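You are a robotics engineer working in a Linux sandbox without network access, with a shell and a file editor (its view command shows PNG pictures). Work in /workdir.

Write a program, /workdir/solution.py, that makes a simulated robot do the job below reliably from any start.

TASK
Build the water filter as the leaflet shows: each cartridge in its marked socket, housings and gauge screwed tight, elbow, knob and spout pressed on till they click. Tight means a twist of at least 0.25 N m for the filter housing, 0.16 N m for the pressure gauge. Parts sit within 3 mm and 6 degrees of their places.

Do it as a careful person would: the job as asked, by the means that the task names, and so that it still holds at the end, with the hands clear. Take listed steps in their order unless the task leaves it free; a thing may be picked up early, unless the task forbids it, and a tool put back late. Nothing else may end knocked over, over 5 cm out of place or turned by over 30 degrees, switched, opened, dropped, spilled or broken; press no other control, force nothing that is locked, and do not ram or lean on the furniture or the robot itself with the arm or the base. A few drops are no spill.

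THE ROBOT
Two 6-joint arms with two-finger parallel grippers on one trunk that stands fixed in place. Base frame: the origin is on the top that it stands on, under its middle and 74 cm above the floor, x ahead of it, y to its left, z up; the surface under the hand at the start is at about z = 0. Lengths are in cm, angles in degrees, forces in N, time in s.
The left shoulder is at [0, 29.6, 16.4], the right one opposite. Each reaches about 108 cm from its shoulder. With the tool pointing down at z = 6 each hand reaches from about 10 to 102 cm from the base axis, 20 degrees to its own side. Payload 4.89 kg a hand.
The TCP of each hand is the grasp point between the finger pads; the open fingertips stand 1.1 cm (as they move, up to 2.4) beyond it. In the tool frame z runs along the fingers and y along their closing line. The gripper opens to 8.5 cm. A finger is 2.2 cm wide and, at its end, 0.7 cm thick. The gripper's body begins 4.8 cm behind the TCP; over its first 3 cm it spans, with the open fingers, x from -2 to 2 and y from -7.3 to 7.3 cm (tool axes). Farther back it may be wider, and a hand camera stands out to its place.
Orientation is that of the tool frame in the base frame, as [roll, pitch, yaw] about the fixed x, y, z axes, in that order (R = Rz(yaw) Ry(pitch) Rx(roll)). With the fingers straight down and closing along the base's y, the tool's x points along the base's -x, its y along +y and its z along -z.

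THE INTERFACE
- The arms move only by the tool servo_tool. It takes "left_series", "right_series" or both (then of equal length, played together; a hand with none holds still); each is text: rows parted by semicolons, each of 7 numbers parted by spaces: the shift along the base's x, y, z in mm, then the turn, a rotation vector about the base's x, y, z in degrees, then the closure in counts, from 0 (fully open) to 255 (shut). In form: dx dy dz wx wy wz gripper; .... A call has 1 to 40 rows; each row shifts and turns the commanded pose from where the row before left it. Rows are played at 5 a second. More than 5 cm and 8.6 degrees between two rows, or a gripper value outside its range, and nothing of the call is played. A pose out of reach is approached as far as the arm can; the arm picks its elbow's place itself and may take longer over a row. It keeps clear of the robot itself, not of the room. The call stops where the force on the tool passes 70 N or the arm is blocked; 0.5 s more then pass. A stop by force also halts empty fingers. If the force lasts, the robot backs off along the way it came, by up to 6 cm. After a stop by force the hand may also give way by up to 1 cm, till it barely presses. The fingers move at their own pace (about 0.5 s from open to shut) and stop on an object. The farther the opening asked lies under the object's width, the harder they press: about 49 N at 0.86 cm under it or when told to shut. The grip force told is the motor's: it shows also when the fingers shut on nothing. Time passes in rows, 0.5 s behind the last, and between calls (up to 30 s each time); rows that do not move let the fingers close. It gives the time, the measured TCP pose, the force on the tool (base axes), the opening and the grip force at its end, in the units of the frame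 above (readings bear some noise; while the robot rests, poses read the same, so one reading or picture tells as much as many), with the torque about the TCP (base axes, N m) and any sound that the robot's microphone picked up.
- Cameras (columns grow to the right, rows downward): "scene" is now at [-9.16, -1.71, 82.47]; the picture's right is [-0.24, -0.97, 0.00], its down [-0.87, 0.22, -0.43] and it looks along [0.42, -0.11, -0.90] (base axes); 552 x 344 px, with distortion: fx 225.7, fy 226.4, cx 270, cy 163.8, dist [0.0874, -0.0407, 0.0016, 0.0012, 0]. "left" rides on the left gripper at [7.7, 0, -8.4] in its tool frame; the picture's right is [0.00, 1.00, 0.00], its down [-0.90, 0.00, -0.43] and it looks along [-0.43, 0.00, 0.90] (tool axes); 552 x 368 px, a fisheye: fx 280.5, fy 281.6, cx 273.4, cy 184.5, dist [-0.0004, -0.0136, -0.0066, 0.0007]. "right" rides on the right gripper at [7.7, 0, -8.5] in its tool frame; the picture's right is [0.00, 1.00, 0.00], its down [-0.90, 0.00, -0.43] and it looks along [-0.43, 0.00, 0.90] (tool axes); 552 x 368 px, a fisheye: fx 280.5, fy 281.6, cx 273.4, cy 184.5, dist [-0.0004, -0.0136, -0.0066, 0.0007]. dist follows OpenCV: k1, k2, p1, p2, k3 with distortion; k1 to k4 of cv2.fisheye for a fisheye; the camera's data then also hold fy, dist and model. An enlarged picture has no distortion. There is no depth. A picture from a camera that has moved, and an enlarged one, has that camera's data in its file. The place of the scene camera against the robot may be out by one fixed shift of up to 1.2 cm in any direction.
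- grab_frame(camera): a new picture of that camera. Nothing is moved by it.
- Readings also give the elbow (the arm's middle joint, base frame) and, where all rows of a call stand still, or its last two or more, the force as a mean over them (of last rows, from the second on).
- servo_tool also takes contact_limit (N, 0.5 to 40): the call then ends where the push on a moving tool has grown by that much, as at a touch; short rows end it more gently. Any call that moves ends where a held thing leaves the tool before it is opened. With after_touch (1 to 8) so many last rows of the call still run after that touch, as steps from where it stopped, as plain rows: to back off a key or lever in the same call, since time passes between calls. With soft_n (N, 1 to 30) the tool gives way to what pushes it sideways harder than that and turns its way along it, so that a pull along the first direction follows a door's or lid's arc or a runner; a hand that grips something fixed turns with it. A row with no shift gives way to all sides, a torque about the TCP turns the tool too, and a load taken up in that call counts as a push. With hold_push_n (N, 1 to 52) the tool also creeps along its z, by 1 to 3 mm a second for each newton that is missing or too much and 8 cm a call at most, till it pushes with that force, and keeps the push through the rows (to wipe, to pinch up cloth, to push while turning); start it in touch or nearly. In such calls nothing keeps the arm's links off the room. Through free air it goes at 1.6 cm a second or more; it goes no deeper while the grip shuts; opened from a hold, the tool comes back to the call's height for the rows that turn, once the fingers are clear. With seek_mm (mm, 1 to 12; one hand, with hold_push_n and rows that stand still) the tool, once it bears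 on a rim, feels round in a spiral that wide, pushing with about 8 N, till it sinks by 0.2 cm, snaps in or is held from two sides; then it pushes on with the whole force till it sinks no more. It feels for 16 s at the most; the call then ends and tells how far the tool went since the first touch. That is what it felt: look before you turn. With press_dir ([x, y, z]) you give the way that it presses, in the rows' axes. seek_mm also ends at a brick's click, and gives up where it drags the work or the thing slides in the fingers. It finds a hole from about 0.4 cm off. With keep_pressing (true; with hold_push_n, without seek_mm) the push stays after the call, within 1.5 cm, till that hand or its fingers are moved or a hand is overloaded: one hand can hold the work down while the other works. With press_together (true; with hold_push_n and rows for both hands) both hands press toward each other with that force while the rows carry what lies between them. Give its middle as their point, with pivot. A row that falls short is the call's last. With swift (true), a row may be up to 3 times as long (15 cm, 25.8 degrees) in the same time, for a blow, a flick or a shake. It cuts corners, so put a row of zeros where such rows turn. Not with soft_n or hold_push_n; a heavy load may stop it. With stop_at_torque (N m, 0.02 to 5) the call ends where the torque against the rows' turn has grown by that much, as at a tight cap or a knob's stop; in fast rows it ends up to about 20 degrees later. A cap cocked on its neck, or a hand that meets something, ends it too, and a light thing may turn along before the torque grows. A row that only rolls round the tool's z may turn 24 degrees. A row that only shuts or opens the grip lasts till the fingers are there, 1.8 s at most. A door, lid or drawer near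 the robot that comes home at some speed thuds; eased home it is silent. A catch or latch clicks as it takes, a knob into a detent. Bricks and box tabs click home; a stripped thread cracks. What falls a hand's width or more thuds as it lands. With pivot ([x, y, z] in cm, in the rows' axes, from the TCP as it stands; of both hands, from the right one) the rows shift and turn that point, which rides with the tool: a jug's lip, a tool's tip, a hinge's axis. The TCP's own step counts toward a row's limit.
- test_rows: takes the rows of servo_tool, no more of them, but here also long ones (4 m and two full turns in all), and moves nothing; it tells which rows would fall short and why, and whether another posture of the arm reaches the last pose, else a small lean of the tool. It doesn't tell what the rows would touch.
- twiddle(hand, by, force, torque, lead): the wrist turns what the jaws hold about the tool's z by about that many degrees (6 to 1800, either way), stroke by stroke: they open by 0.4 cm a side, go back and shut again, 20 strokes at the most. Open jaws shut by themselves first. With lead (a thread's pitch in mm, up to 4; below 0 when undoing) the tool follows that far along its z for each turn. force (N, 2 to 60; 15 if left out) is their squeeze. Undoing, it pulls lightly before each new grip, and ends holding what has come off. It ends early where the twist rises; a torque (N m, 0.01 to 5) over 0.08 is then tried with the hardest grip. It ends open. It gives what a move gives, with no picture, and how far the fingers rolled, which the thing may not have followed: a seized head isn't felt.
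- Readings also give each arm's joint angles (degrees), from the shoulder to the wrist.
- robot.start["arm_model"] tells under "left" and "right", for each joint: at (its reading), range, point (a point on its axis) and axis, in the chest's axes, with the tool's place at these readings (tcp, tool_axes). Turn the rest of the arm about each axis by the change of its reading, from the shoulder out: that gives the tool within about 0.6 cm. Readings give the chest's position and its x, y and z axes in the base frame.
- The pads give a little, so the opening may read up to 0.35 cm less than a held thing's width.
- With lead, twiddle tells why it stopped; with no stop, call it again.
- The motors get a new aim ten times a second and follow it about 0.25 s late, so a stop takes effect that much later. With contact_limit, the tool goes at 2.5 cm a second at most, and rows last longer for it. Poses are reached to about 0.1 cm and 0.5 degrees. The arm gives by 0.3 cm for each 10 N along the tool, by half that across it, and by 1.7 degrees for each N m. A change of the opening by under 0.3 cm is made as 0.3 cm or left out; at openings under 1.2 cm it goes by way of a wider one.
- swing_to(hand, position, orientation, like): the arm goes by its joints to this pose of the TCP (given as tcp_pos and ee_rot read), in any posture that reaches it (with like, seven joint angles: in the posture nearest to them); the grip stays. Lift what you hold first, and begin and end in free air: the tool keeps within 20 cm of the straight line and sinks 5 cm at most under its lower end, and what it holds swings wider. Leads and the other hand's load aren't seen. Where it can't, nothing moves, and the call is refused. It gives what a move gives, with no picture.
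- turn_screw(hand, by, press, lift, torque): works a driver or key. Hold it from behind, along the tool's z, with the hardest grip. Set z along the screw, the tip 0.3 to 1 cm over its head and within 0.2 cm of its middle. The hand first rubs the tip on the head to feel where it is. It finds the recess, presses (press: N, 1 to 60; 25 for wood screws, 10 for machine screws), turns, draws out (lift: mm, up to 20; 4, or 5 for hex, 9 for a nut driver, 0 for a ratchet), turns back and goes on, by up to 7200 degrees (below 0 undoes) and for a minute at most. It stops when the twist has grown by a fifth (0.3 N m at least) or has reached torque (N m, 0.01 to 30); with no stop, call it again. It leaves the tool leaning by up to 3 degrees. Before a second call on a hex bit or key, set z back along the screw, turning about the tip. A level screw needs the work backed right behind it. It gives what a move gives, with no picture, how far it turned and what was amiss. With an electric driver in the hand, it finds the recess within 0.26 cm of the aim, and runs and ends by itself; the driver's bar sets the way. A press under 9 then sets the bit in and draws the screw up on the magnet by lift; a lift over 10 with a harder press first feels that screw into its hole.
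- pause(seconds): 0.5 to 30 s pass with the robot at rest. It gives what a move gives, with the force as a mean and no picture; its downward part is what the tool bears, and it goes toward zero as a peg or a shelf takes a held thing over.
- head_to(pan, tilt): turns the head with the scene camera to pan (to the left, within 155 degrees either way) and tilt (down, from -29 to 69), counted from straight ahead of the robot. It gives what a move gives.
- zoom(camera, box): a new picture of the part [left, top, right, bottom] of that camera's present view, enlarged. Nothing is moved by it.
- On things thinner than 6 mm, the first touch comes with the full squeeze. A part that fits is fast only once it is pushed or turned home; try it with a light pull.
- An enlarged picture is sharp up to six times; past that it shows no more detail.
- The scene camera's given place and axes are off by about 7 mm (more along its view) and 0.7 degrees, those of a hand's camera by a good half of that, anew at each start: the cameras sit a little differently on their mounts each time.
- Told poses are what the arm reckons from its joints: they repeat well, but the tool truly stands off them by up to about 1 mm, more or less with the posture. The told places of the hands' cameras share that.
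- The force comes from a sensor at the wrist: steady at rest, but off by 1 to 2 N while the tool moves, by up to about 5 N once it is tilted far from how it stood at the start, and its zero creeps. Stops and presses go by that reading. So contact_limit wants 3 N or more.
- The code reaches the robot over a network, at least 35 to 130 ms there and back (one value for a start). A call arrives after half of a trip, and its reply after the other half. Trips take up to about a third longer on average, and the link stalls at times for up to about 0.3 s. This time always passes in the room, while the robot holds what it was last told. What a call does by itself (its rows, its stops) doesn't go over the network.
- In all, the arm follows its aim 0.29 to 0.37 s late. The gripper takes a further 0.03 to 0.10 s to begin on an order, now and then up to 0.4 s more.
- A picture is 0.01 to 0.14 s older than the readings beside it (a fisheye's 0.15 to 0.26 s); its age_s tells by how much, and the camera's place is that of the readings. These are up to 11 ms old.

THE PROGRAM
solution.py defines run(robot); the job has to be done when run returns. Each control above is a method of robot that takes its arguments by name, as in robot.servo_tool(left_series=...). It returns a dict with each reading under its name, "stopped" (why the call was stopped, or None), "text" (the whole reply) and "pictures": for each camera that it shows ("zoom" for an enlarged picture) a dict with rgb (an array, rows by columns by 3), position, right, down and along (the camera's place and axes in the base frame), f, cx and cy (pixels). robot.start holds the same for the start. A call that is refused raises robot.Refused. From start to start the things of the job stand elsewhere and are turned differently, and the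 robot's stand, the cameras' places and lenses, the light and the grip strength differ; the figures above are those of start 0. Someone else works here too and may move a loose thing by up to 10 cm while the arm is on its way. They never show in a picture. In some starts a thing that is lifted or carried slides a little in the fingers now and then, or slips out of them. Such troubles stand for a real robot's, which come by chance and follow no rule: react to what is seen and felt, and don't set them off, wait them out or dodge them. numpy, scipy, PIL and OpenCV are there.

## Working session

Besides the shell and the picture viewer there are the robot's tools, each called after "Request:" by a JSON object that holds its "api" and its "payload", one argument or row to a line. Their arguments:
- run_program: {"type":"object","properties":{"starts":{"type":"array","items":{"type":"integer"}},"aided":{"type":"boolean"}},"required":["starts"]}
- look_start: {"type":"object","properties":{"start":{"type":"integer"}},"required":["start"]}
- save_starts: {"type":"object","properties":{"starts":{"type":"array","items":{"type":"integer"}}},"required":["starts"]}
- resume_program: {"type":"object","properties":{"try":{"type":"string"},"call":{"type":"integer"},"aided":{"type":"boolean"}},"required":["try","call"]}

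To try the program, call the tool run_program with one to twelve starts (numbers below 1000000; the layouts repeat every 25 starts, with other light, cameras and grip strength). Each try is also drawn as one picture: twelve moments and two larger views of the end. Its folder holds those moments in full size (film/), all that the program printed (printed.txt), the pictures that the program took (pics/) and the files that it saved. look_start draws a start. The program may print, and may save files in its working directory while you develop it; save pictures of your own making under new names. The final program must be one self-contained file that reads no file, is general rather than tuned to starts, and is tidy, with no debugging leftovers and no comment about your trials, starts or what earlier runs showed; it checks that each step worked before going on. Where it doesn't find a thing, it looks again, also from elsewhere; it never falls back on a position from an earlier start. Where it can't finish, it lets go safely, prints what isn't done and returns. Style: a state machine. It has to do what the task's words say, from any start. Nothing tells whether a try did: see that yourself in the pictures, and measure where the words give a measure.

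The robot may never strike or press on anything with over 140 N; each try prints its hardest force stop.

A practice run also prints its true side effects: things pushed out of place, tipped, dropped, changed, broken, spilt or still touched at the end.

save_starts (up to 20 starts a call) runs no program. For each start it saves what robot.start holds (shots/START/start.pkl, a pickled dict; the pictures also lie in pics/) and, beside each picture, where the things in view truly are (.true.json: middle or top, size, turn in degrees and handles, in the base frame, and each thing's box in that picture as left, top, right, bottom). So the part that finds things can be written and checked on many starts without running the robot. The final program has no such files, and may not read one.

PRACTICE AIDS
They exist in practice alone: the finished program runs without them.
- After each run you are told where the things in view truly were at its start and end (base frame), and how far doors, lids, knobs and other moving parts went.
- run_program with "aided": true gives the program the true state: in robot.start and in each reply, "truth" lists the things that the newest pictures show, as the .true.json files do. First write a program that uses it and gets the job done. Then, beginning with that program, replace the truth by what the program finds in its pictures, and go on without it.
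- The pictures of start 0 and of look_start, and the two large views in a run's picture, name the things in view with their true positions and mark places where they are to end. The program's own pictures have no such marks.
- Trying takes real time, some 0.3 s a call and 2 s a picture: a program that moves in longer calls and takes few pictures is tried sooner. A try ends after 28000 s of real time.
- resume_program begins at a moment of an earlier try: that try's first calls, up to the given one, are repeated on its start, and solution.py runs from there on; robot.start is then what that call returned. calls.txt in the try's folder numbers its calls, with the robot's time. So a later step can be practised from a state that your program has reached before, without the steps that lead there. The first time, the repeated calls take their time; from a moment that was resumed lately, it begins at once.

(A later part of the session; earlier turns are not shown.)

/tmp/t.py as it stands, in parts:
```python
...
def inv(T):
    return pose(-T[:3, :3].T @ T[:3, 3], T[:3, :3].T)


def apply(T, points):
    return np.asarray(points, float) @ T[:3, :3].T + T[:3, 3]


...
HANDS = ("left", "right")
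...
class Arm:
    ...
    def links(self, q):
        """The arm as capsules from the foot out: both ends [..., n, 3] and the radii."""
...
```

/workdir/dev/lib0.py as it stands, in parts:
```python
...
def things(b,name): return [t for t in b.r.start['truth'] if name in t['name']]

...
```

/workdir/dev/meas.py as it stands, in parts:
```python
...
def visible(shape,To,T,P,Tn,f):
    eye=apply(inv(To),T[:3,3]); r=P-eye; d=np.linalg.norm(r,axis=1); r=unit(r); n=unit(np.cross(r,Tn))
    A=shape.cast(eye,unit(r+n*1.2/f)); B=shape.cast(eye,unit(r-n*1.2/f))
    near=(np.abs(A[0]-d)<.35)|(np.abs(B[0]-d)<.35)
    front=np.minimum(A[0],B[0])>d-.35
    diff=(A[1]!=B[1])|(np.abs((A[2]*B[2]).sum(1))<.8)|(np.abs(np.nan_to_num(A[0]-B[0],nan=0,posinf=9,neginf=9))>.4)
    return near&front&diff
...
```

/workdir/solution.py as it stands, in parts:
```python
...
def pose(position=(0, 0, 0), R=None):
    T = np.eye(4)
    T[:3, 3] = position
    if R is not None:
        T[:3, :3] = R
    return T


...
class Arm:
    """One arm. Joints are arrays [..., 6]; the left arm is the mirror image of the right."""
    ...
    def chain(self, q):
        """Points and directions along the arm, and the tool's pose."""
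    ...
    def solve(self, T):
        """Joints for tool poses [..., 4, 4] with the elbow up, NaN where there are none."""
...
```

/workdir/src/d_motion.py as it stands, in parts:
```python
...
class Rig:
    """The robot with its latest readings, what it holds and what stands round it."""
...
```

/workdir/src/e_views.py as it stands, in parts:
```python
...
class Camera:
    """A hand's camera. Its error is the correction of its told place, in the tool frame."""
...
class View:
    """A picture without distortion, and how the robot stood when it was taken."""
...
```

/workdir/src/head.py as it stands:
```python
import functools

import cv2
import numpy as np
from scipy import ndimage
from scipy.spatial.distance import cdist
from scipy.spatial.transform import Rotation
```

Request:
{"api": "run_program", "payload": {
  "starts": [3,7,12,13,18,21,1,2,9,14,20],
  "aided": true
}}

```text
start 3: the program ran to its end; ended at 217 s after 111 calls; force stops 0; side effects: none; picture: runs/022_start3/film.png
truly, at the start (base frame, cm): filter base middle [22.7, -1.9, 2.7], turned 168.0 degrees; rubber gasket middle [22.0, 38.0, 1.8], turned -97.0 degrees; sediment cartridge middle [34.2, 39.2, 5.0], turned 122.0 degrees; rubber gasket middle [20.9, 29.6, 1.8], turned -97.0 degrees; carbon cartridge middle [24.2, 12.1, 5.0], turned 86.0 degrees; rubber gasket middle [19.8, 21.2, 1.8], turned -97.0 degrees; mineral cartridge middle [39.9, 17.3, 5.0], turned 32.0 degrees; mesh strainer middle [25.5, -15.4, 1.3], turned -84.0 degrees; filter housing middle [44.3, -6.6, 2.9], turned -87.0 degrees; filter housing middle [45.6, -27.3, 2.9], turned -10.0 degrees; filter housing middle [31.0, -36.3, 2.9], turned -80.0 degrees; inlet elbow middle [19.4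, -30.6, 1.9], turned 140.0 degrees; pressure gauge middle [11.7, -16.7, 1.5], turned -97.0 degrees; tap knob middle [30.3, -21.4, 1.4], turned 63.0 degrees; swan-neck spout middle [39.7, -19.4, 0.7], turned -130.0 degrees; water filter leaflet middle [63.1, -5.5, 13.3], turned -80.0 degrees
truly, at the end (base frame, cm): filter base middle [22.7, -1.9, 2.7], turned 168.0 degrees; rubber gasket middle [22.0, 38.0, 1.8], turned -97.0 degrees; sediment cartridge middle [34.2, 39.2, 5.0], turned 122.0 degrees; rubber gasket middle [20.9, 29.6, 1.8], turned -97.0 degrees; carbon cartridge middle [24.2, 12.1, 5.0], turned 86.0 degrees; rubber gasket middle [19.8, 21.2, 1.8], turned -97.0 degrees; mineral cartridge middle [39.9, 17.3, 5.0], turned 32.0 degrees; mesh strainer middle [25.5, -15.4, 1.3], turned -84.0 degrees; filter housing middle [44.3, -6.6, 2.9], turned -87.0 degrees; filter housing middle [45.6, -27.3, 2.9], turned -10.0 degrees; filter housing middle [31.0, -36.3, 2.9], turned -80.0 degrees; inlet elbow middle [19.4, -30.6, 1.9], turned 140.0 degrees; pressure gauge middle [11.7, -16.7, 1.5], turned -97.0 degrees; tap knob middle [30.3, -21.4, 1.4], turned 63.0 degrees; swan-neck spout middle [39.7, -19.4, 0.7], turned -130.0 degrees; gasket rest middle [20.9, 29.6, 0.8], turned -97.0 degrees
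FAIL ValueError('min() iterable argument is empty') [887]
FAIL ValueError('min() iterable argument is empty') [887]
done 54 216.8

start 7: the program ran to its end; ended at 228 s after 111 calls; force stops 0; side effects: none; picture: runs/022_start7/film.png
truly, at the start (base frame, cm): filter base middle [34.1, 7.8, 2.7], turned 98.0 degrees; rubber gasket middle [11.0, 24.4, 1.8], turned -66.0 degrees; sediment cartridge middle [29.0, 38.8, 5.0], turned 82.0 degrees; rubber gasket middle [14.5, 16.7, 1.8], turned -66.0 degrees; carbon cartridge middle [28.8, 26.8, 5.0], turned 152.0 degrees; rubber gasket middle [17.9, 8.9, 1.8], turned -66.0 degrees; mineral cartridge middle [42.0, 29.3, 5.0], turned -171.0 degrees; mesh strainer middle [35.7, -14.6, 1.3], turned -25.0 degrees; filter housing middle [18.2, -6.4, 2.9], turned -91.0 degrees; filter housing middle [56.5, -27.9, 2.9], turned -35.0 degrees; filter housing middle [42.9, -20.2, 2.9], turned -92.0 degrees; inlet elbow middle [11.1, -3.9, 0.9], turned -67.0 degrees; pressure gauge middle [4.5, -20.2, 1.5], turned 105.0 degrees; tap knob middle [31.4, -56.4, 1.4], turned -128.0 degrees; swan-neck spout middle [25.4, -21.8, 1.5], turned 74.0 degrees; water filter leaflet middle [56.9, 8.6, 13.3], turned -90.0 degrees
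truly, at the end (base frame, cm): filter base middle [34.1, 7.8, 2.7], turned 98.0 degrees; rubber gasket middle [11.0, 24.4, 1.8], turned -66.0 degrees; sediment cartridge middle [29.0, 38.8, 5.0], turned 82.0 degrees; rubber gasket middle [14.5, 16.7, 1.8], turned -66.0 degrees; carbon cartridge middle [28.8, 26.8, 5.0], turned 152.0 degrees; rubber gasket middle [17.9, 8.9, 1.8], turned -66.0 degrees; mineral cartridge middle [42.0, 29.3, 5.0], turned -171.0 degrees; mesh strainer middle [35.7, -14.6, 1.3], turned -25.0 degrees; filter housing middle [18.2, -6.4, 2.9], turned -91.0 degrees; filter housing middle [56.5, -27.9, 2.9], turned -35.0 degrees; filter housing middle [42.9, -20.2, 2.9], turned -92.0 degrees; inlet elbow middle [11.1, -3.9, 0.9], turned -67.0 degrees; pressure gauge middle [4.5, -20.2, 1.5], turned 105.0 degrees; tap knob middle [31.4, -56.4, 1.4], turned -128.0 degrees; swan-neck spout middle [25.4, -21.8, 1.5], turned 74.0 degrees; gasket rest middle [14.5, 16.7, 0.8], turned -66.0 degrees
FAIL ValueError('min() iterable argument is empty') [887]
FAIL ValueError('min() iterable argument is empty') [887]
done 54 227.6

start 12: the program ran to its end; ended at 218 s after 111 calls; force stops 0; side effects: none; picture: runs/022_start12/film.png
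truly, at the start (base frame, cm): filter base middle [35.4, -3.4, 2.7], turned -178.0 degrees; rubber gasket middle [24.4, 26.4, 1.8], turned -87.0 degrees; sediment cartridge middle [54.2, 35.9, 5.0], turned -45.0 degrees; rubber gasket middle [24.8, 17.9, 1.8], turned -87.0 degrees; carbon cartridge middle [44.9, 18.2, 5.0], turned 177.0 degrees; rubber gasket middle [25.3, 9.4, 1.8], turned -87.0 degrees; mineral cartridge middle [36.6, 22.6, 5.0], turned 33.0 degrees; mesh strainer middle [43.3, -27.0, 1.3], turned 131.0 degrees; filter housing middle [8.5, -12.9, 2.9], turned -30.0 degrees; filter housing middle [46.7, -40.1, 2.9], turned -48.0 degrees; filter housing middle [33.2, -27.2, 2.9], turned 96.0 degrees; inlet elbow middle [28.6, -51.8, 0.9], turned -72.0 degrees; pressure gauge middle [18.1, -37.8, 2.5], turned -10.0 degrees; tap knob middle [48.9, -17.5, 1.4], turned 148.0 degrees; swan-neck spout middle [14.8, -19.3, 0.7], turned -35.0 degrees; water filter leaflet middle [66.3, -15.3, 13.3], turned -90.0 degrees
truly, at the end (base frame, cm): filter base middle [35.4, -3.4, 2.7], turned -178.0 degrees; rubber gasket middle [24.4, 26.4, 1.8], turned -87.0 degrees; sediment cartridge middle [54.2, 35.9, 5.0], turned -45.0 degrees; rubber gasket middle [24.8, 17.9, 1.8], turned -87.0 degrees; carbon cartridge middle [44.9, 18.2, 5.0], turned 177.0 degrees; rubber gasket middle [25.3, 9.4, 1.8], turned -87.0 degrees; mineral cartridge middle [36.6, 22.6, 5.0], turned 33.0 degrees; mesh strainer middle [43.3, -27.0, 1.3], turned 131.0 degrees; filter housing middle [8.5, -12.9, 2.9], turned -30.0 degrees; filter housing middle [46.7, -40.1, 2.9], turned -48.0 degrees; filter housing middle [33.2, -27.2, 2.9], turned 96.0 degrees; inlet elbow middle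 [28.6, -51.8, 0.9], turned -72.0 degrees; pressure gauge middle [18.1, -37.8, 2.5], turned -10.0 degrees; tap knob middle [48.9, -17.5, 1.4], turned 148.0 degrees; swan-neck spout middle [14.8, -19.3, 0.7], turned -35.0 degrees; gasket rest middle [24.8, 17.9, 0.8], turned -87.0 degrees
FAIL ValueError('min() iterable argument is empty') [887]
FAIL ValueError('min() iterable argument is empty') [887]
done 54 217.5

start 13: the program ran to its end; ended at 215 s after 111 calls; force stops 0; side effects: none; picture: runs/022_start13/film.png
truly, at the start (base frame, cm): filter base middle [35.9, -4.1, 2.7], turned -90.0 degrees; rubber gasket middle [33.8, 33.5, 1.8], turned -99.0 degrees; sediment cartridge middle [47.0, 8.6, 5.0], turned -65.0 degrees; rubber gasket middle [32.4, 25.1, 1.8], turned -99.0 degrees; carbon cartridge middle [23.0, 21.0, 5.0], turned 150.0 degrees; rubber gasket middle [31.0, 16.7, 1.8], turned -99.0 degrees; mineral cartridge middle [47.2, -13.4, 5.0], turned -80.0 degrees; mesh strainer middle [19.7, -12.3, 1.3], turned -30.0 degrees; filter housing middle [40.9, -28.1, 2.9], turned -20.0 degrees; filter housing middle [40.2, -43.1, 2.9], turned -137.0 degrees; inlet elbow middle [31.3, -34.4, 0.9], turned -80.0 degrees; pressure gauge middle [22.1, -4.8, 1.5], turned -22.0 degrees; tap knob middle [43.5, -55.2, 1.4], turned 19.0 degrees; swan-neck spout middle [24.4, -24.4, 1.5], turned -33.0 degrees; water filter leaflet middle [67.2, -14.6, 13.3], turned -98.0 degrees; gasket rest middle [32.4, 25.1, 0.8], turned -99.0 degrees
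truly, at the end (base frame, cm): filter base middle [35.9, -4.1, 2.7], turned -90.0 degrees; rubber gasket middle [33.8, 33.5, 1.8], turned -99.0 degrees; sediment cartridge middle [47.0, 8.6, 5.0], turned -65.0 degrees; rubber gasket middle [32.4, 25.1, 1.8], turned -99.0 degrees; carbon cartridge middle [23.0, 21.0, 5.0], turned 150.0 degrees; rubber gasket middle [31.0, 16.7, 1.8], turned -99.0 degrees; mineral cartridge middle [47.2, -13.4, 5.0], turned -80.0 degrees; mesh strainer middle [19.7, -12.3, 1.3], turned -30.0 degrees; filter housing middle [40.9, -28.1, 2.9], turned -20.0 degrees; filter housing middle [9.5, -29.2, 2.9], turned -179.0 degrees; filter housing middle [40.2, -43.1, 2.9], turned -137.0 degrees; inlet elbow middle [31.3, -34.4, 0.9], turned -80.0 degrees; pressure gauge middle [22.1, -4.8, 1.5], turned -22.0 degrees; tap knob middle [43.5, -55.2, 1.4], turned 19.0 degrees; swan-neck spout middle [24.4, -24.4, 1.5], turned -33.0 degrees; gasket rest middle [32.4, 25.1, 0.8], turned -99.0 degrees
FAIL ValueError('min() iterable argument is empty') [887]
FAIL ValueError('min() iterable argument is empty') [887]
done 54 214.5

start 18: the program ran to its end; ended at 210 s after 111 calls; force stops 0; side effects: none; picture: runs/022_start18/film.png
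truly, at the start (base frame, cm): filter base middle [28.6, -11.6, 2.7], turned -91.0 degrees; rubber gasket middle [12.6, 29.1, 1.8], turned -89.0 degrees; sediment cartridge middle [21.5, 23.4, 5.0], turned 60.0 degrees; rubber gasket middle [12.8, 20.6, 1.8], turned -89.0 degrees; carbon cartridge middle [22.3, 15.2, 5.0], turned -28.0 degrees; rubber gasket middle [13.1, 12.1, 1.8], turned -89.0 degrees; mineral cartridge middle [35.2, 12.2, 5.0], turned -52.0 degrees; mesh strainer middle [22.1, -49.2, 2.3], turned 125.0 degrees; filter housing middle [42.8, -26.2, 2.9], turned 108.0 degrees; filter housing middle [30.3, -30.5, 2.9], turned 31.0 degrees; filter housing middle [43.4, -53.1, 2.9], turned -98.0 degrees; inlet elbow middle [16.7, -16.8, 0.9], turned -152.0 degrees; pressure gauge middle [44.8, -36.5, 1.5], turned 38.0 degrees; tap knob middle [1.8, -24.1, 1.4], turned 157.0 degrees; swan-neck spout middle [29.9, -43.0, 0.7], turned -108.0 degrees; water filter leaflet middle [63.0, -8.5, 13.3], turned -83.0 degrees
truly, at the end (base frame, cm): filter base middle [28.6, -11.6, 2.7], turned -91.0 degrees; rubber gasket middle [12.6, 29.1, 1.8], turned -89.0 degrees; sediment cartridge middle [21.5, 23.4, 5.0], turned 60.0 degrees; rubber gasket middle [12.8, 20.6, 1.8], turned -89.0 degrees; carbon cartridge middle [22.3, 15.2, 5.0], turned -28.0 degrees; rubber gasket middle [13.1, 12.1, 1.8], turned -89.0 degrees; mineral cartridge middle [35.2, 12.2, 5.0], turned -52.0 degrees; filter housing middle [42.8, -26.2, 2.9], turned 108.0 degrees; filter housing middle [30.3, -30.5, 2.9], turned 31.0 degrees; filter housing middle [43.4, -53.1, 2.9], turned -98.0 degrees; inlet elbow middle [16.7, -16.8, 0.9], turned -152.0 degrees; pressure gauge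 middle [44.8, -36.5, 1.5], turned 38.0 degrees; tap knob middle [1.8, -24.1, 1.4], turned 157.0 degrees; swan-neck spout middle [29.9, -43.0, 0.7], turned -108.0 degrees; gasket rest middle [12.8, 20.6, 0.8], turned -89.0 degrees; fittings board middle [20.0, -42.0, 1.2], turned -90.0 degrees
FAIL ValueError('min() iterable argument is empty') [887]
FAIL ValueError('min() iterable argument is empty') [887]
done 54 209.9

start 21: the program ran to its end; ended at 199 s after 111 calls; force stops 0; side effects: none; picture: runs/022_start21/film.png
truly, at the start (base frame, cm): filter base middle [30.4, -5.7, 2.7], turned -79.0 degrees; rubber gasket middle [24.8, 31.3, 1.8], turned -97.0 degrees; sediment cartridge middle [46.8, 9.0, 5.0], turned 173.0 degrees; rubber gasket middle [23.8, 22.8, 1.8], turned -97.0 degrees; carbon cartridge middle [47.3, 33.8, 5.0], turned -91.0 degrees; rubber gasket middle [22.8, 14.4, 1.8], turned -97.0 degrees; mineral cartridge middle [37.2, 30.4, 5.0], turned 4.0 degrees; mesh strainer middle [42.0, -27.3, 1.3], turned 172.0 degrees; filter housing middle [49.5, -5.9, 2.9], turned 13.0 degrees; filter housing middle [48.4, -28.0, 2.9], turned 100.0 degrees; filter housing middle [41.6, -44.2, 2.9], turned -5.0 degrees; inlet elbow middle [16.5, -27.0, 0.9], turned 143.0 degrees; pressure gauge middle [10.9, -11.3, 1.5], turned -56.0 degrees; tap knob middle [26.9, -28.6, 2.4], turned -31.0 degrees; swan-neck spout middle [31.5, -56.9, 0.7], turned -34.0 degrees; water filter leaflet middle [67.8, -7.0, 13.3], turned -89.0 degrees
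truly, at the end (base frame, cm): filter base middle [30.4, -5.7, 2.7], turned -79.0 degrees; rubber gasket middle [24.8, 31.3, 1.8], turned -97.0 degrees; sediment cartridge middle [46.8, 9.0, 5.0], turned 173.0 degrees; rubber gasket middle [23.8, 22.8, 1.8], turned -97.0 degrees; carbon cartridge middle [47.3, 33.8, 5.0], turned -91.0 degrees; rubber gasket middle [22.8, 14.4, 1.8], turned -97.0 degrees; mineral cartridge middle [37.2, 30.4, 5.0], turned 4.0 degrees; mesh strainer middle [42.0, -27.3, 1.3], turned 172.0 degrees; filter housing middle [49.5, -5.9, 2.9], turned 13.0 degrees; filter housing middle [48.4, -28.0, 2.9], turned 100.0 degrees; filter housing middle [41.6, -44.2, 2.9], turned -5.0 degrees; inlet elbow middle [16.5, -27.0, 0.9], turned 143.0 degrees; pressure gauge middle [10.9, -11.3, 1.5], turned -56.0 degrees; tap knob middle [26.9, -28.6, 2.4], turned -31.0 degrees; swan-neck spout middle [31.5, -56.9, 0.7], turned -34.0 degrees; water filter leaflet middle [67.8, -7.0, 13.3], turned -89.0 degrees
FAIL ValueError('min() iterable argument is empty') [887]
FAIL ValueError('min() iterable argument is empty') [887]
done 54 198.7

start 1: the program ran to its end; ended at 239 s after 114 calls; force stops 0; side effects: none; picture: runs/022_start1/film.png
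truly, at the start (base frame, cm): filter base middle [35.6, 16.1, 2.7], turned -10.0 degrees; rubber gasket middle [21.3, 55.4, 1.8], turned -93.0 degrees; sediment cartridge middle [38.2, 30.9, 5.0], turned 165.0 degrees; rubber gasket middle [20.8, 46.9, 1.8], turned -93.0 degrees; carbon cartridge middle [40.6, 46.0, 5.0], turned 14.0 degrees; rubber gasket middle [20.3, 38.5, 1.8], turned -93.0 degrees; mineral cartridge middle [15.1, 24.3, 5.0], turned 125.0 degrees; mesh strainer middle [36.5, -7.2, 1.3], turned 128.0 degrees; filter housing middle [52.5, -17.4, 2.9], turned 53.0 degrees; filter housing middle [8.8, -16.2, 2.9], turned 84.0 degrees; filter housing middle [20.0, -29.5, 2.8], turned -98.0 degrees; inlet elbow middle [50.1, 0.4, 0.9], turned -151.0 degrees; pressure gauge middle [11.6, 8.4, 1.5], turned -2.0 degrees; tap knob middle [35.3, -18.1, 1.4], turned -128.0 degrees; swan-neck spout middle [40.6, -37.1, 0.7], turned 31.0 degrees; water filter leaflet middle [66.2, 19.3, 13.3], turned -98.0 degrees
truly, at the end (base frame, cm): filter base middle [35.6, 16.1, 2.7], turned -10.0 degrees; rubber gasket middle [21.3, 55.4, 1.8], turned -93.0 degrees; sediment cartridge middle [38.2, 30.9, 5.0], turned 165.0 degrees; rubber gasket middle [20.8, 46.9, 1.8], turned -93.0 degrees; carbon cartridge middle [40.6, 46.0, 5.0], turned 14.0 degrees; mineral cartridge middle [16.6, 24.0, 5.0], turned 118.0 degrees; mesh strainer middle [36.5, -7.2, 1.3], turned 128.0 degrees; filter housing middle [52.5, -17.4, 2.9], turned 53.0 degrees; filter housing middle [8.8, -16.2, 2.9], turned 84.0 degrees; filter housing middle [20.0, -29.5, 2.8], turned -98.0 degrees; inlet elbow middle [50.1, 0.4, 0.9], turned -151.0 degrees; pressure gauge middle [11.6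, 8.4, 1.5], turned -2.0 degrees; tap knob middle [35.3, -18.1, 1.4], turned -128.0 degrees; swan-neck spout middle [40.6, -37.1, 0.7], turned 31.0 degrees; gasket rest middle [20.8, 46.9, 0.8], turned -93.0 degrees; straw pad middle [36.5, -97.9, 7.5], turned 0.0 degrees
!! off [ -3.71 -22.57  -1.03] from [65.33 28.22 27.21] goal [54.75 66.59 39.87] 18
   t 11.5 [51.04, 44.02, 38.84] [179.6, -25.9, -148.6] F [-1.2, -1.0, -1.1] T [0.04, -0.13, -0.05] gap 8.5 0.1 ['the left upper arm leant on something, up to 58 N', 'hardest press of base, trunk or arm so far: 45 N', 'stops so far: 1', 'stopped in row 14 (left hand): the arm was blocked (upper arm on something outside); the commanded pose is now the measured one']
FAIL Setback('the left hand was stopped on its way: stopped in row 14 (left hand): the arm was blocked (upper arm on something outside); the commanded pose is now the measured one') [889, 728]
FAIL ValueError('min() iterable argument is empty') [887]
FAIL ValueError('min() iterable argument is empty') [887]
done 53 238.9

start 2: the program ran to its end; ended at 232 s after 91 calls; force stops 0; side effects: none; picture: runs/022_start2/film.png
truly, at the start (base frame, cm): filter base middle [26.1, 1.3, 2.7], turned 5.0 degrees; rubber gasket middle [23.8, 31.3, 1.8], turned -65.0 degrees; sediment cartridge middle [17.6, 47.0, 5.0], turned 127.0 degrees; rubber gasket middle [27.4, 23.6, 1.8], turned -65.0 degrees; carbon cartridge middle [-0.5, 31.9, 5.0], turned -18.0 degrees; rubber gasket middle [31.0, 15.8, 1.8], turned -65.0 degrees; mineral cartridge middle [46.4, 32.6, 5.0], turned -152.0 degrees; mesh strainer middle [27.3, -44.0, 1.3], turned 137.0 degrees; filter housing middle [38.5, -49.8, 2.9], turned 8.0 degrees; filter housing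 middle [32.3, -23.1, 2.9], turned 164.0 degrees; filter housing middle [47.0, -31.0, 2.9], turned -88.0 degrees; inlet elbow middle [45.1, -1.8, 0.9], turned -140.0 degrees; pressure gauge middle [14.1, -27.7, 1.5], turned -118.0 degrees; tap knob middle [9.6, -11.7, 1.4], turned -63.0 degrees; swan-neck spout middle [2.1, -27.9, 0.7], turned 12.0 degrees
truly, at the end (base frame, cm): filter base middle [26.1, 1.3, 2.7], turned 5.0 degrees; rubber gasket middle [23.8, 31.3, 1.8], turned -65.0 degrees; sediment cartridge middle [17.6, 47.0, 5.0], turned 127.0 degrees; rubber gasket middle [27.4, 23.6, 1.8], turned -65.0 degrees; rubber gasket middle [31.0, 15.8, 1.8], turned -65.0 degrees; mineral cartridge middle [46.4, 32.6, 5.0], turned -152.0 degrees; mesh strainer middle [27.3, -44.0, 1.3], turned 137.0 degrees; filter housing middle [38.5, -49.8, 2.9], turned 8.0 degrees; filter housing middle [32.3, -23.1, 2.9], turned 164.0 degrees; filter housing middle [47.0, -31.0, 2.9], turned -88.0 degrees; inlet elbow middle [45.1, -1.8, 0.9], turned -140.0 degrees; pressure gauge middle [14.1, -27.7, 1.5], turned -118.0 degrees; tap knob middle [9.6, -11.7, 1.4], turned -63.0 degrees; swan-neck spout middle [2.1, -27.9, 0.7], turned 12.0 degrees; gasket rest middle [27.4, 23.6, 0.8], turned -65.0 degrees
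FAIL Setback('the left arm finds no way') [889, 731]
FAIL ValueError('min() iterable argument is empty') [887]
!! off [ 2.258e+01 -1.000e-02  2.300e-01] from [54.61 17.73 39.85] goal [30.64 17.69 39.87] 7
   t 28.3 [53.22, 17.68, 40.1] [-179.9, -14.2, -120.3] F [-0.3, -0.4, 0.3] T [0.04, -0.02, 0.0] gap 8.53 0.0 ['the left upper arm leant on something, up to 71 N', 'hardest press of base, trunk or arm so far: 68 N', 'stops so far: 1', 'stopped in row 3 (left hand): the arm was blocked (upper arm on something outside); the commanded pose is now the measured one']
FAIL Setback('the left hand was stopped on its way: stopped in row 3 (left hand): the arm was blocked (upper arm on something outside); the commanded pose is now the measured one') [889, 728]
FAIL Setback('the left arm finds no way') [889, 731]
FAIL Setback('the left arm finds no way') [889, 731]
FAIL Setback('the left arm finds no way') [889, 731]
FAIL Setback('the left arm finds no way') [889, 731]
FAIL Setback('the left arm finds no way') [889, 731]
FAIL Setback('the left hand has no room where it is to go') [888, 718]
FAIL Setback('the left hand has no room where it is to go') [888, 718]
FAIL Setback('the left hand has no room where it is to go') [888, 718]
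FAIL ValueError('min() iterable argument is empty') [887]
FAIL Setback('the left hand has no room where it is to go') [888, 718]
FAIL Setback('the left hand has no room where it is to go') [888, 718]
FAIL Setback('the left hand has no room where it is to go') [888, 718]
FAIL Setback('the left hand has no room where it is to go') [888, 718]
FAIL Setback('the left hand has no room where it is to go') [888, 718]
FAIL Setback('the left hand has no room where it is to go') [889, 723, 711, 718]
FAIL Setback('the left arm finds no way') [889, 731]
FAIL Setback('the left arm finds no way') [889, 731]
FAIL Setback('the left arm finds no way') [889, 731]
done 35 232.3

start 9: the program ran to its end; ended at 204 s after 110 calls; force stops 0; side effects: none; picture: runs/022_start9/film.png
truly, at the start (base frame, cm): filter base middle [28.0, -6.0, 2.7], turned -160.0 degrees; rubber gasket middle [17.9, 32.2, 1.8], turned -71.0 degrees; sediment cartridge middle [33.3, 44.3, 5.0], turned -23.0 degrees; rubber gasket middle [20.6, 24.1, 1.8], turned -71.0 degrees; carbon cartridge middle [34.8, 22.4, 5.0], turned -93.0 degrees; rubber gasket middle [23.4, 16.1, 1.8], turned -71.0 degrees; mineral cartridge middle [33.8, 12.3, 5.0], turned -156.0 degrees; mesh strainer middle [18.1, -49.5, 1.3], turned 85.0 degrees; filter housing middle [39.4, -26.9, 2.9], turned 89.0 degrees; filter housing middle [56.1, -33.2, 2.9], turned 171.0 degrees; filter housing middle [55.8, -47.6, 2.9], turned -92.0 degrees; inlet elbow middle [40.8, -42.7, 0.9], turned -55.0 degrees; pressure gauge middle [32.0, -22.9, 1.5], turned 11.0 degrees; tap knob middle [48.6, -46.4, 1.4], turned -62.0 degrees; swan-neck spout middle [38.2, -37.6, 0.7], turned 91.0 degrees; water filter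 leaflet middle [64.7, 4.5, 13.3], turned -71.0 degrees
truly, at the end (base frame, cm): filter base middle [28.0, -6.0, 2.7], turned -160.0 degrees; rubber gasket middle [17.9, 32.2, 1.8], turned -71.0 degrees; sediment cartridge middle [33.3, 44.3, 5.0], turned -23.0 degrees; rubber gasket middle [20.6, 24.1, 1.8], turned -71.0 degrees; carbon cartridge middle [34.8, 22.4, 5.0], turned -93.0 degrees; rubber gasket middle [23.4, 16.1, 1.8], turned -71.0 degrees; mineral cartridge middle [33.8, 12.3, 5.0], turned -156.0 degrees; mesh strainer middle [18.1, -49.5, 1.3], turned 85.0 degrees; filter housing middle [39.4, -26.9, 2.9], turned 89.0 degrees; filter housing middle [56.1, -33.2, 2.9], turned 171.0 degrees; filter housing middle [55.8, -47.6, 2.9], turned -92.0 degrees; inlet elbow middle [40.8, -42.7, 0.9], turned -55.0 degrees; pressure gauge middle [32.0, -22.9, 1.5], turned 11.0 degrees; tap knob middle [48.6, -46.4, 1.4], turned -62.0 degrees; swan-neck spout middle [38.2, -37.6, 0.7], turned 91.0 degrees; fittings board middle [25.0, -37.0, 1.2], turned -90.0 degrees
FAIL ValueError('min() iterable argument is empty') [887]
FAIL ValueError('min() iterable argument is empty') [887]
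done 54 203.9

start 14: the program ran to its end; ended at 209 s after 111 calls; force stops 0; side effects: none; picture: runs/022_start14/film.png
truly, at the start (base frame, cm): filter base middle [29.9, -17.3, 2.7], turned -90.0 degrees; rubber gasket middle [13.3, 20.6, 1.8], turned -81.0 degrees; sediment cartridge middle [25.4, 17.7, 5.0], turned 106.0 degrees; rubber gasket middle [14.6, 12.2, 1.8], turned -81.0 degrees; carbon cartridge middle [38.4, 15.6, 5.0], turned -47.0 degrees; rubber gasket middle [15.9, 3.9, 1.8], turned -81.0 degrees; mineral cartridge middle [25.7, 2.4, 5.0], turned 127.0 degrees; mesh strainer middle [28.1, -39.7, 1.3], turned -83.0 degrees; filter housing middle [36.0, -52.1, 2.9], turned -1.0 degrees; filter housing middle [43.3, -30.5, 2.9], turned -82.0 degrees; filter housing middle [27.8, -67.4, 2.9], turned 9.0 degrees; inlet elbow middle [15.8, -26.9, 0.9], turned 72.0 degrees; pressure gauge middle [2.6, -63.4, 1.5], turned -167.0 degrees; tap knob middle [-3.8, -27.6, 1.4], turned 149.0 degrees; swan-neck spout middle [46.1, -43.0, 0.7], turned 105.0 degrees; water filter leaflet middle [60.0, -8.7, 13.3], turned -86.0 degrees
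truly, at the end (base frame, cm): filter base middle [29.9, -17.3, 2.7], turned -90.0 degrees; rubber gasket middle [13.3, 20.6, 1.8], turned -81.0 degrees; sediment cartridge middle [25.4, 17.7, 5.0], turned 106.0 degrees; rubber gasket middle [14.6, 12.2, 1.8], turned -81.0 degrees; carbon cartridge middle [38.4, 15.6, 5.0], turned -47.0 degrees; rubber gasket middle [15.9, 3.9, 1.8], turned -81.0 degrees; mineral cartridge middle [25.7, 2.4, 5.0], turned 127.0 degrees; mesh strainer middle [28.1, -39.7, 1.3], turned -83.0 degrees; filter housing middle [36.0, -52.1, 2.9], turned -1.0 degrees; filter housing middle [43.3, -30.5, 2.9], turned -82.0 degrees; filter housing middle [27.8, -67.4, 2.9], turned 9.0 degrees; inlet elbow middle [15.8, -26.9, 0.9], turned 72.0 degrees; pressure gauge middle [2.6, -63.4, 1.5], turned -167.0 degrees; tap knob middle [-3.8, -27.6, 1.4], turned 149.0 degrees; swan-neck spout middle [46.1, -43.0, 0.7], turned 105.0 degrees; gasket rest middle [14.6, 12.2, 0.8], turned -81.0 degrees
FAIL ValueError('min() iterable argument is empty') [887]
FAIL ValueError('min() iterable argument is empty') [887]
done 54 208.7

start 20: the program ran to its end; ended at 205 s after 110 calls; force stops 0; side effects: none; picture: runs/022_start20/film.png
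truly, at the start (base frame, cm): filter base middle [29.5, -6.9, 2.7], turned 5.0 degrees; rubber gasket middle [25.5, 32.9, 1.8], turned -70.0 degrees; sediment cartridge middle [43.0, 8.0, 5.0], turned 179.0 degrees; rubber gasket middle [28.4, 24.9, 1.8], turned -70.0 degrees; carbon cartridge middle [39.8, 24.8, 5.0], turned -118.0 degrees; rubber gasket middle [31.4, 17.0, 1.8], turned -70.0 degrees; mineral cartridge middle [12.5, 21.3, 5.0], turned -159.0 degrees; mesh strainer middle [48.2, -4.6, 1.3], turned 106.0 degrees; filter housing middle [11.8, -27.2, 2.9], turned -77.0 degrees; filter housing middle [25.0, -61.3, 2.9], turned -80.0 degrees; filter housing middle [55.9, -41.0, 2.9], turned -147.0 degrees; inlet elbow middle [50.3, -16.2, 0.9], turned 173.0 degrees; pressure gauge middle [41.3, -26.3, 1.5], turned -41.0 degrees; tap knob middle [42.3, -51.6, 1.4], turned 76.0 degrees; swan-neck spout middle [33.8, -36.8, 0.7], turned 150.0 degrees; water filter leaflet middle [68.1, -3.3, 13.3], turned -81.0 degrees
truly, at the end (base frame, cm): filter base middle [29.5, -6.9, 2.7], turned 5.0 degrees; rubber gasket middle [25.5, 32.9, 1.8], turned -70.0 degrees; sediment cartridge middle [43.0, 8.0, 5.0], turned 179.0 degrees; rubber gasket middle [28.4, 24.9, 1.8], turned -70.0 degrees; carbon cartridge middle [39.8, 24.8, 5.0], turned -118.0 degrees; rubber gasket middle [31.4, 17.0, 1.8], turned -70.0 degrees; mineral cartridge middle [12.5, 21.3, 5.0], turned -159.0 degrees; mesh strainer middle [48.2, -4.6, 1.3], turned 106.0 degrees; filter housing middle [11.8, -27.2, 2.9], turned -77.0 degrees; filter housing middle [25.0, -61.3, 2.9], turned -80.0 degrees; filter housing middle [62.5, -38.9, 2.9], turned 110.0 degrees; inlet elbow middle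 [50.3, -16.2, 0.9], turned 173.0 degrees; pressure gauge middle [41.3, -26.3, 1.5], turned -41.0 degrees; tap knob middle [42.3, -51.6, 1.4], turned 76.0 degrees; swan-neck spout middle [33.8, -36.8, 0.7], turned 150.0 degrees; gasket rest middle [28.4, 24.9, 0.8], turned -70.0 degrees
FAIL ValueError('min() iterable argument is empty') [887]
FAIL ValueError('min() iterable argument is empty') [887]
done 54 204.8
```

```bash
cd /workdir; python3 - <<'E'
import pickle,numpy as np
for s in (0,1,2):
    d=pickle.load(open(f'shots/{s}/start.pkl','rb'))
    print(s,d['chest position'],d['arm_model']['left']['point'][:2],d['arm_model']['right']['point'][:2],d['left_joint angles'],d['right_joint angles'])
print(d['arm_model']['left']['range'])
E
grep -n "blocked" -B1 runs/022_start2/calls.txt | cut -c1-200 | head; ls runs/022_start2/pics | grep png | head -12 | tr '\n' ' '
python3 - <<'E'
import cv2,numpy as np,glob
f=sorted(glob.glob('/workdir/runs/022_start2/pics/*.png'))
ims=[cv2.resize(cv2.imread(x),(int(420*cv2.imread(x).shape[1]/cv2.imread(x).shape[0]),420)) for x in [f[2]]+f[3:6]]
cv2.imwrite('/tmp/m.png',np.hstack(ims))
E
```

```text
0 [-0.01, -0.0, 16.41] [[6.0, 42.0, 0.0], [0.04, 29.56, 0.0]] [[6.0, -42.0, 0.0], [19.0, -37.36, 0.0]] [25.6, 17.3, 0.0, 75.7, 93.0, 90.0, 25.6] [-70.4, -9.9, 0.0, 113.4, 103.6, 90.0, -70.4]
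1 [0.01, 0.01, 16.4] [[6.0, 42.0, 0.0], [5.91, 28.2, 0.0]] [[6.0, -42.0, 0.0], [-3.46, -31.95, 0.0]] [0.4, 14.6, 0.0, 84.4, 99.0, 90.0, 0.4] [43.3, 10.7, 0.0, 85.2, 96.0, 89.9, 43.3]
2 [-0.01, -0.0, 16.39] [[6.0, 42.0, 0.0], [10.82, 29.07, 0.0]] [[6.0, -42.0, 0.0], [15.68, -32.17, 0.0]] [-20.4, 8.1, 0.0, 92.3, 100.4, 90.0, -20.5] [-44.6, -14.0, 0.0, 98.6, 84.6, 90.1, -44.5]
[[-170.0, 170.0], [-95.0, 112.0], [0.0, 0.0], [2.0, 164.0], [-66.0, 273.0], [-170.0, 170.0], [-175.0, 175.0]]
000_left.png 000_right.png 000_scene.png 004_zoom.png 006_zoom.png 011_zoom.png 014_zoom.png 016_zoom.png 031_zoom.png 043_zoom.png 046_zoom.png 049_zoom.png 
```

View /tmp/m.png

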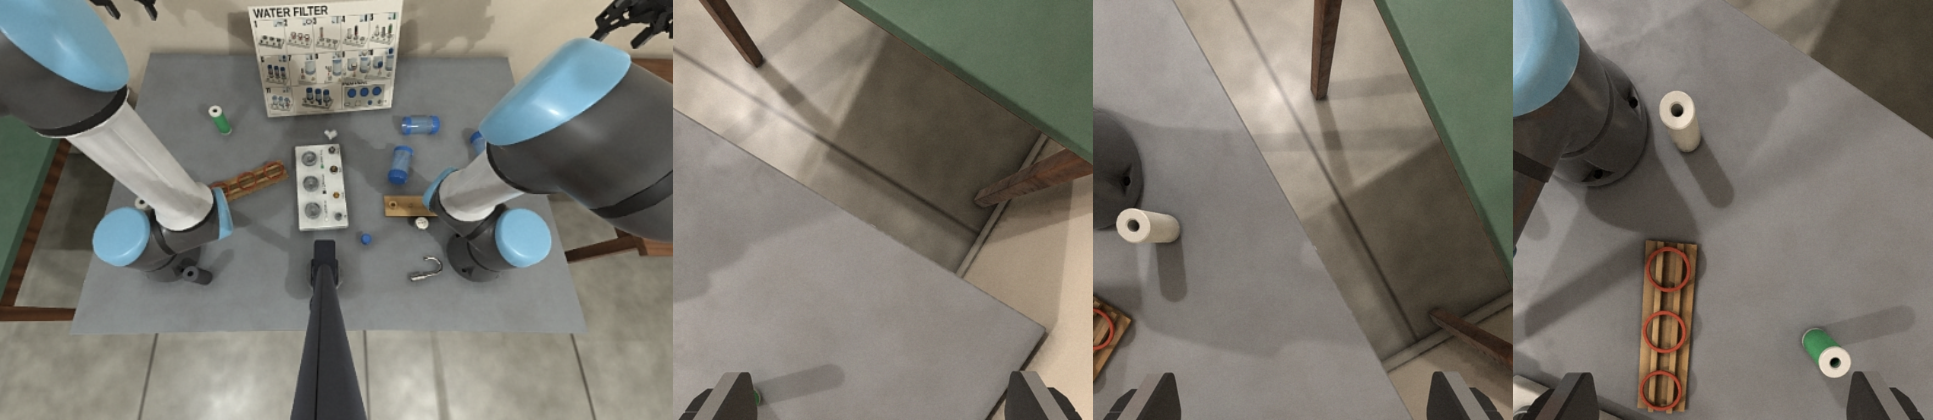

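```bash
cd /workdir; cat > /tmp/a.py <<'E'
import pickle,json,glob
from solution import *
for s,p,r,c in ((1,[51.04,44.02,38.84],[179.6,-25.9,-148.6],[16.6,24.0]),(1,[51.04,44.02,38.84],[179.6,-25.9,-148.6],[15.1,24.3]),(2,[53.22,17.68,40.1],[-179.9,-14.2,-120.3],[-.5,31.9]),(2,[53.22,17.68,40.1],[-179.9,-14.2,-120.3],[17.6,47])):
    d=pickle.load(open(f'shots/{s}/start.pkl','rb')); A=Arm('left',d)
    q=A.solve(pose(p,Rotation.from_euler('xyz',r,degrees=True).as_matrix())); T,(sh,el,w1,w2,w3,side,*_)=A.chain(q)
    out=np.array([np.cos(np.radians(q[0])),-np.sin(np.radians(q[0])),0]); v=np.array([*c,0])-[6,42,0]
    print(s,q.round(1),'side',(v@side).round(2),'out',(v@out).round(2))
for s in range(25):
    seen={}
    for f in glob.glob(f'shots/{s}/pics/*.true.json'):
        for t in json.load(open(f))['things']: seen[(t['name'],tuple(t['centre']))]=t
    d=pickle.load(open(f'shots/{s}/start.pkl','rb'))
    o=[]
    for t in seen.values():
        for h,m in (('L',1),('R',-1)):
            v=np.array(t['centre'][:2])-[6,42*m]; r=np.hypot(*v)
            if r<27 and t['foot_top_z'][1]>8 or r<17 and 'gasket' not in t['name']: o.append('%s %s r%.0f a%.0f%s'%(t['name'].split()[-1 if 'cartr' not in t['name'] else 0][:7],h,r,np.degrees(np.arctan2(-m*v[1],v[0])),'*'*(t['foot_top_z'][1]>8)))
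    print(s,'q1 %.0f %.0f'%(d['left_joint angles'][0],d['right_joint angles'][0]),'n',len([1 for t in seen.values() if 'cartr' in t['name']]),o)
E
python3 /tmp/a.py 2>&1 || PYTHONPATH=. python3 /tmp/a.py
```

```text
1 [-21.9   7.2  73.5  55.   86.3   8.5] side 20.66 out 3.11
1 [-21.9   7.2  73.5  55.   86.3   8.5] side 19.82 out 1.83
2 [ 6.5  4.5 77.  75.7 77.  65.5] side 10.77 out -5.32
2 [ 6.5  4.5 77.  75.7 77.  65.5] side -6.27 out 10.96
0 q1 26 -70 n 3 []
1 q1 0 43 n 3 ['mineral L r20 a63*']
2 q1 -20 -45 n 3 ['sedimen L r13 a-23*', 'carbon L r12 a123*', 'gauge R r16 a60', 'spout R r15 a105']
3 q1 8 12 n 3 []
4 q1 18 -11 n 3 []
5 q1 -11 11 n 3 []
6 q1 -5 9 n 3 ['elbow R r15 a39']
7 q1 -2 11 n 3 ['sedimen L r23 a8*']
8 q1 10 -1 n 3 []
9 q1 7 -16 n 3 ['straine R r14 a-32']
10 q1 32 -23 n 3 ['elbow R r14 a-9']
11 q1 17 0 n 3 ['sedimen L r22 a75*', 'housing R r16 a100']
12 q1 18 -24 n 3 ['gauge R r13 a19']
13 q1 22 0 n 3 []
14 q1 34 -76 n 3 []
15 q1 16 -19 n 3 []
16 q1 -3 13 n 3 ['carbon L r20 a-23*']
17 q1 -18 29 n 3 []
18 q1 20 -13 n 3 ['sedimen L r24 a50*']
19 q1 -3 14 n 3 ['gauge R r16 a66']
20 q1 23 0 n 3 ['mineral L r22 a73*', 'housing R r16 a69']
21 q1 7 4 n 3 []
22 q1 16 -21 n 3 []
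23 q1 -7 18 n 3 ['carbon L r23 a-1*', 'elbow R r15 a45']
24 q1 -81 23 n 3 ['carbon L r24 a-37*']
```

```bash
cd /workdir
cat > dev/load.py <<'E'
import pickle,glob,sys,time
for f in ['/workdir/src/head.py']+sorted(glob.glob('/workdir/src/[a-g]_*.py')): exec(compile(open(f).read(),f,'exec'))
exec(open('/workdir/dev/x0.py').read())
class FakeRobot:
    def __init__(s,start): s.start=start
DATA={int(p.split('start')[1].split('/')[0]):p for p in sorted(glob.glob('/workdir/runs/02[12]_start*/views.pkl'))}
def load(s):
    d=pickle.load(open(DATA[s],'rb')); rig=Rig(FakeRobot(d['start'])); cams={h:Camera(rig,h) for h in HANDS}; views=[]; tr={}
    for t in d['start']['truth']: tr[(t['name'],tuple(t['centre']))]=t
    for x in d['views']:
        v=View.__new__(View); v.camera=cams[x['hand']]; v.rgb=cv2.imdecode(x['jpg'],-1); v.f=x['f']; v.middle=x['middle']; v.tools=x['tools']; v.gaps=x['gaps']; v.links=x['links']; v.told=x['told']; v.tag=x['tag']; v.p=x['p']; v.truth=x['truth']
        if hasattr(v,'prepare'): v.prepare()
        views.append(v)
        if x['tag'] in('survey','cal'):
            for t in x['truth']: tr[(t['name'],tuple(t['centre']))]=t
    return rig,cams,views,list(tr.values())
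def mont(ims,cols,size=400,name='/tmp/m.png'):
    ims=[cv2.resize(i if i.ndim==3 else np.dstack([i]*3),(size,size),interpolation=cv2.INTER_AREA if size<552 else cv2.INTER_CUBIC)[...,::-1] for i in ims]
    while len(ims)%cols: ims.append(ims[0]*0)
    cv2.imwrite(name,np.vstack([np.hstack(ims[i:i+cols]) for i in range(0,len(ims),cols)]))
E
cat > /tmp/a.py <<'E'
exec(open('/workdir/dev/load.py').read())
ims=[]
for s in DATA:
    rig,cams,views,tr=load(s); o=[]
    for h in HANDS:
        V=[v for v in views if v.camera.hand==h and v.tag=='survey']; st=[]
        for v in V:
            X=cv2.GaussianBlur(np.log(v.rgb.astype(np.float32)+20),(0,0),1.0); g=np.hypot(cv2.Sobel(X,-1,1,0),cv2.Sobel(X,-1,0,1)).max(2)/8
            st.append(np.percentile(g,[50,80]))
        o.append((np.median(np.array([np.median(v.rgb.reshape(-1,3),0) for v in V]),0).astype(int).tolist(),np.median(st,0).round(4).tolist(),V[0].rgb.shape[:2]))
    print(s,o)
    v=[v for v in views if v.tag=='survey' and v.camera.hand=='right' and abs(v.p[1]+38)<1 and v.p[0]==28][0]
    im=v.rgb.copy()
    for h in HANDS:
        a,b,r=v.links[h]
        for k in range(9):
            for t in np.linspace(0,1,4):
                x=apply(inv(v.T),a[k]+t*(b[k]-a[k]))
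                if x[2]>r[k]+2: cv2.circle(im,tuple((x[:2]/x[2]*v.f+v.middle).astype(int).tolist()),int(v.f*r[k]/x[2]),(255,255,0),1)
    ims.append(im)
mont(ims,4,470)
E
python3 /tmp/a.py
```

```text
0 [([126, 123, 119], [0.0046, 0.0172], (552, 552)), ([130, 132, 132], [0.0068, 0.0236], (552, 552))]
1 [([100, 102, 99], [0.0064, 0.0288], (552, 552)), ([115, 114, 111], [0.0091, 0.0216], (552, 552))]
12 [([113, 112, 104], [0.0063, 0.0221], (552, 552)), ([122, 116, 110], [0.0056, 0.0227], (552, 552))]
13 [([120, 114, 106], [0.0052, 0.0198], (552, 552)), ([140, 131, 119], [0.009, 0.0271], (552, 552))]
14 [([98, 92, 75], [0.0059, 0.0186], (552, 552)), ([118, 111, 100], [0.0063, 0.0302], (552, 552))]
18 [([115, 116, 114], [0.0067, 0.0193], (552, 552)), ([107, 107, 104], [0.0066, 0.0299], (552, 552))]
numpy/_core/fromnumeric.py:3860: RuntimeWarning: Mean of empty slice.
  return _methods._mean(a, axis=axis, dtype=dtype,
numpy/_core/_methods.py:144: RuntimeWarning: invalid value encountered in scalar divide
  ret = ret.dtype.type(ret / rcount)
/tmp/a.py:10: RuntimeWarning: invalid value encountered in cast
  o.append((np.median(np.array([np.median(v.rgb.reshape(-1,3),0) for v in V]),0).astype(int).tolist(),np.median(st,0).round(4).tolist(),V[0].rgb.shape[:2]))
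Traceback (most recent call last):
  File "/tmp/a.py", line 10, in <module>
    o.append((np.median(np.array([np.median(v.rgb.reshape(-1,3),0) for v in V]),0).astype(int).tolist(),np.median(st,0).round(4).tolist(),V[0].rgb.shape[:2]))
                                                                                                                                          ~^^^
IndexError: list index out of range
```

View /tmp/m.png

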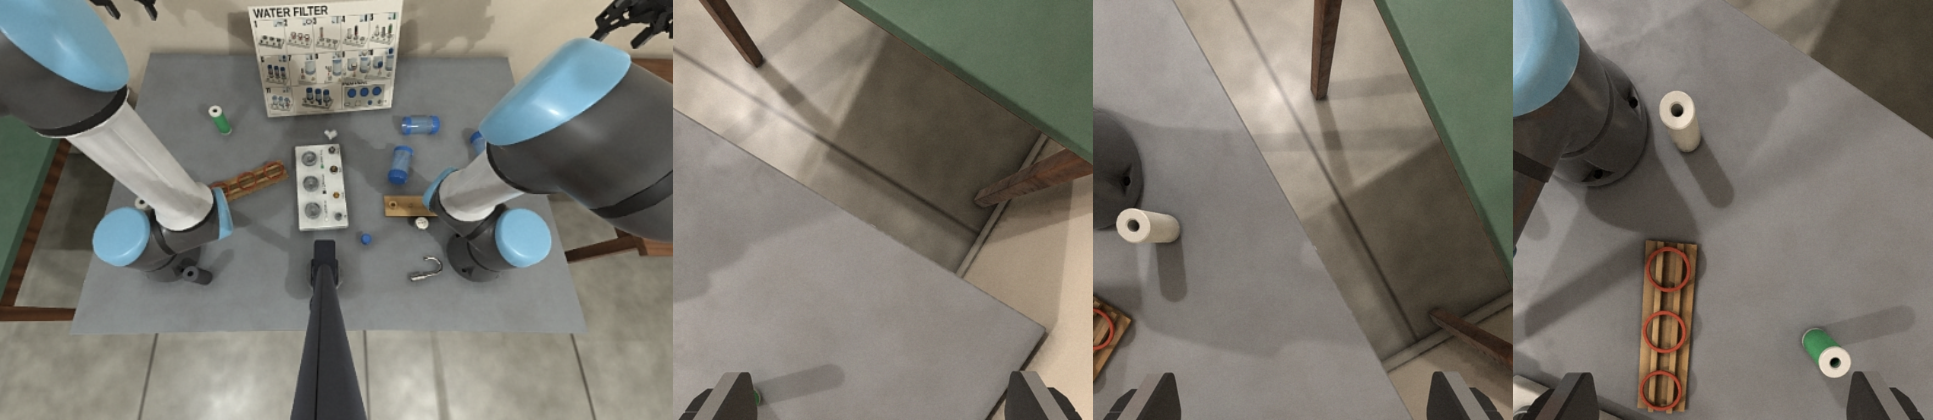

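```bash
cd /workdir; sed -i "s|^def load(s):|DATA.pop(2)\ndef load(s):|" dev/load.py; python3 /tmp/a.py | tail -5
```

```text
20 [([103, 108, 108], [0.0049, 0.0191], (552, 552)), ([107, 107, 104], [0.0092, 0.0231], (552, 552))]
21 [([83, 83, 78], [0.0064, 0.0215], (552, 552)), ([111, 114, 111], [0.0062, 0.0229], (552, 552))]
3 [([69, 72, 71], [0.0062, 0.0187], (552, 552)), ([106, 105, 100], [0.0092, 0.0231], (552, 552))]
7 [([107, 110, 103], [0.0085, 0.0254], (552, 552)), ([97, 91, 83], [0.0072, 0.0187], (552, 552))]
9 [([97, 91, 82], [0.0099, 0.0256], (552, 552)), ([114, 108, 99], [0.0088, 0.0224], (552, 552))]
```

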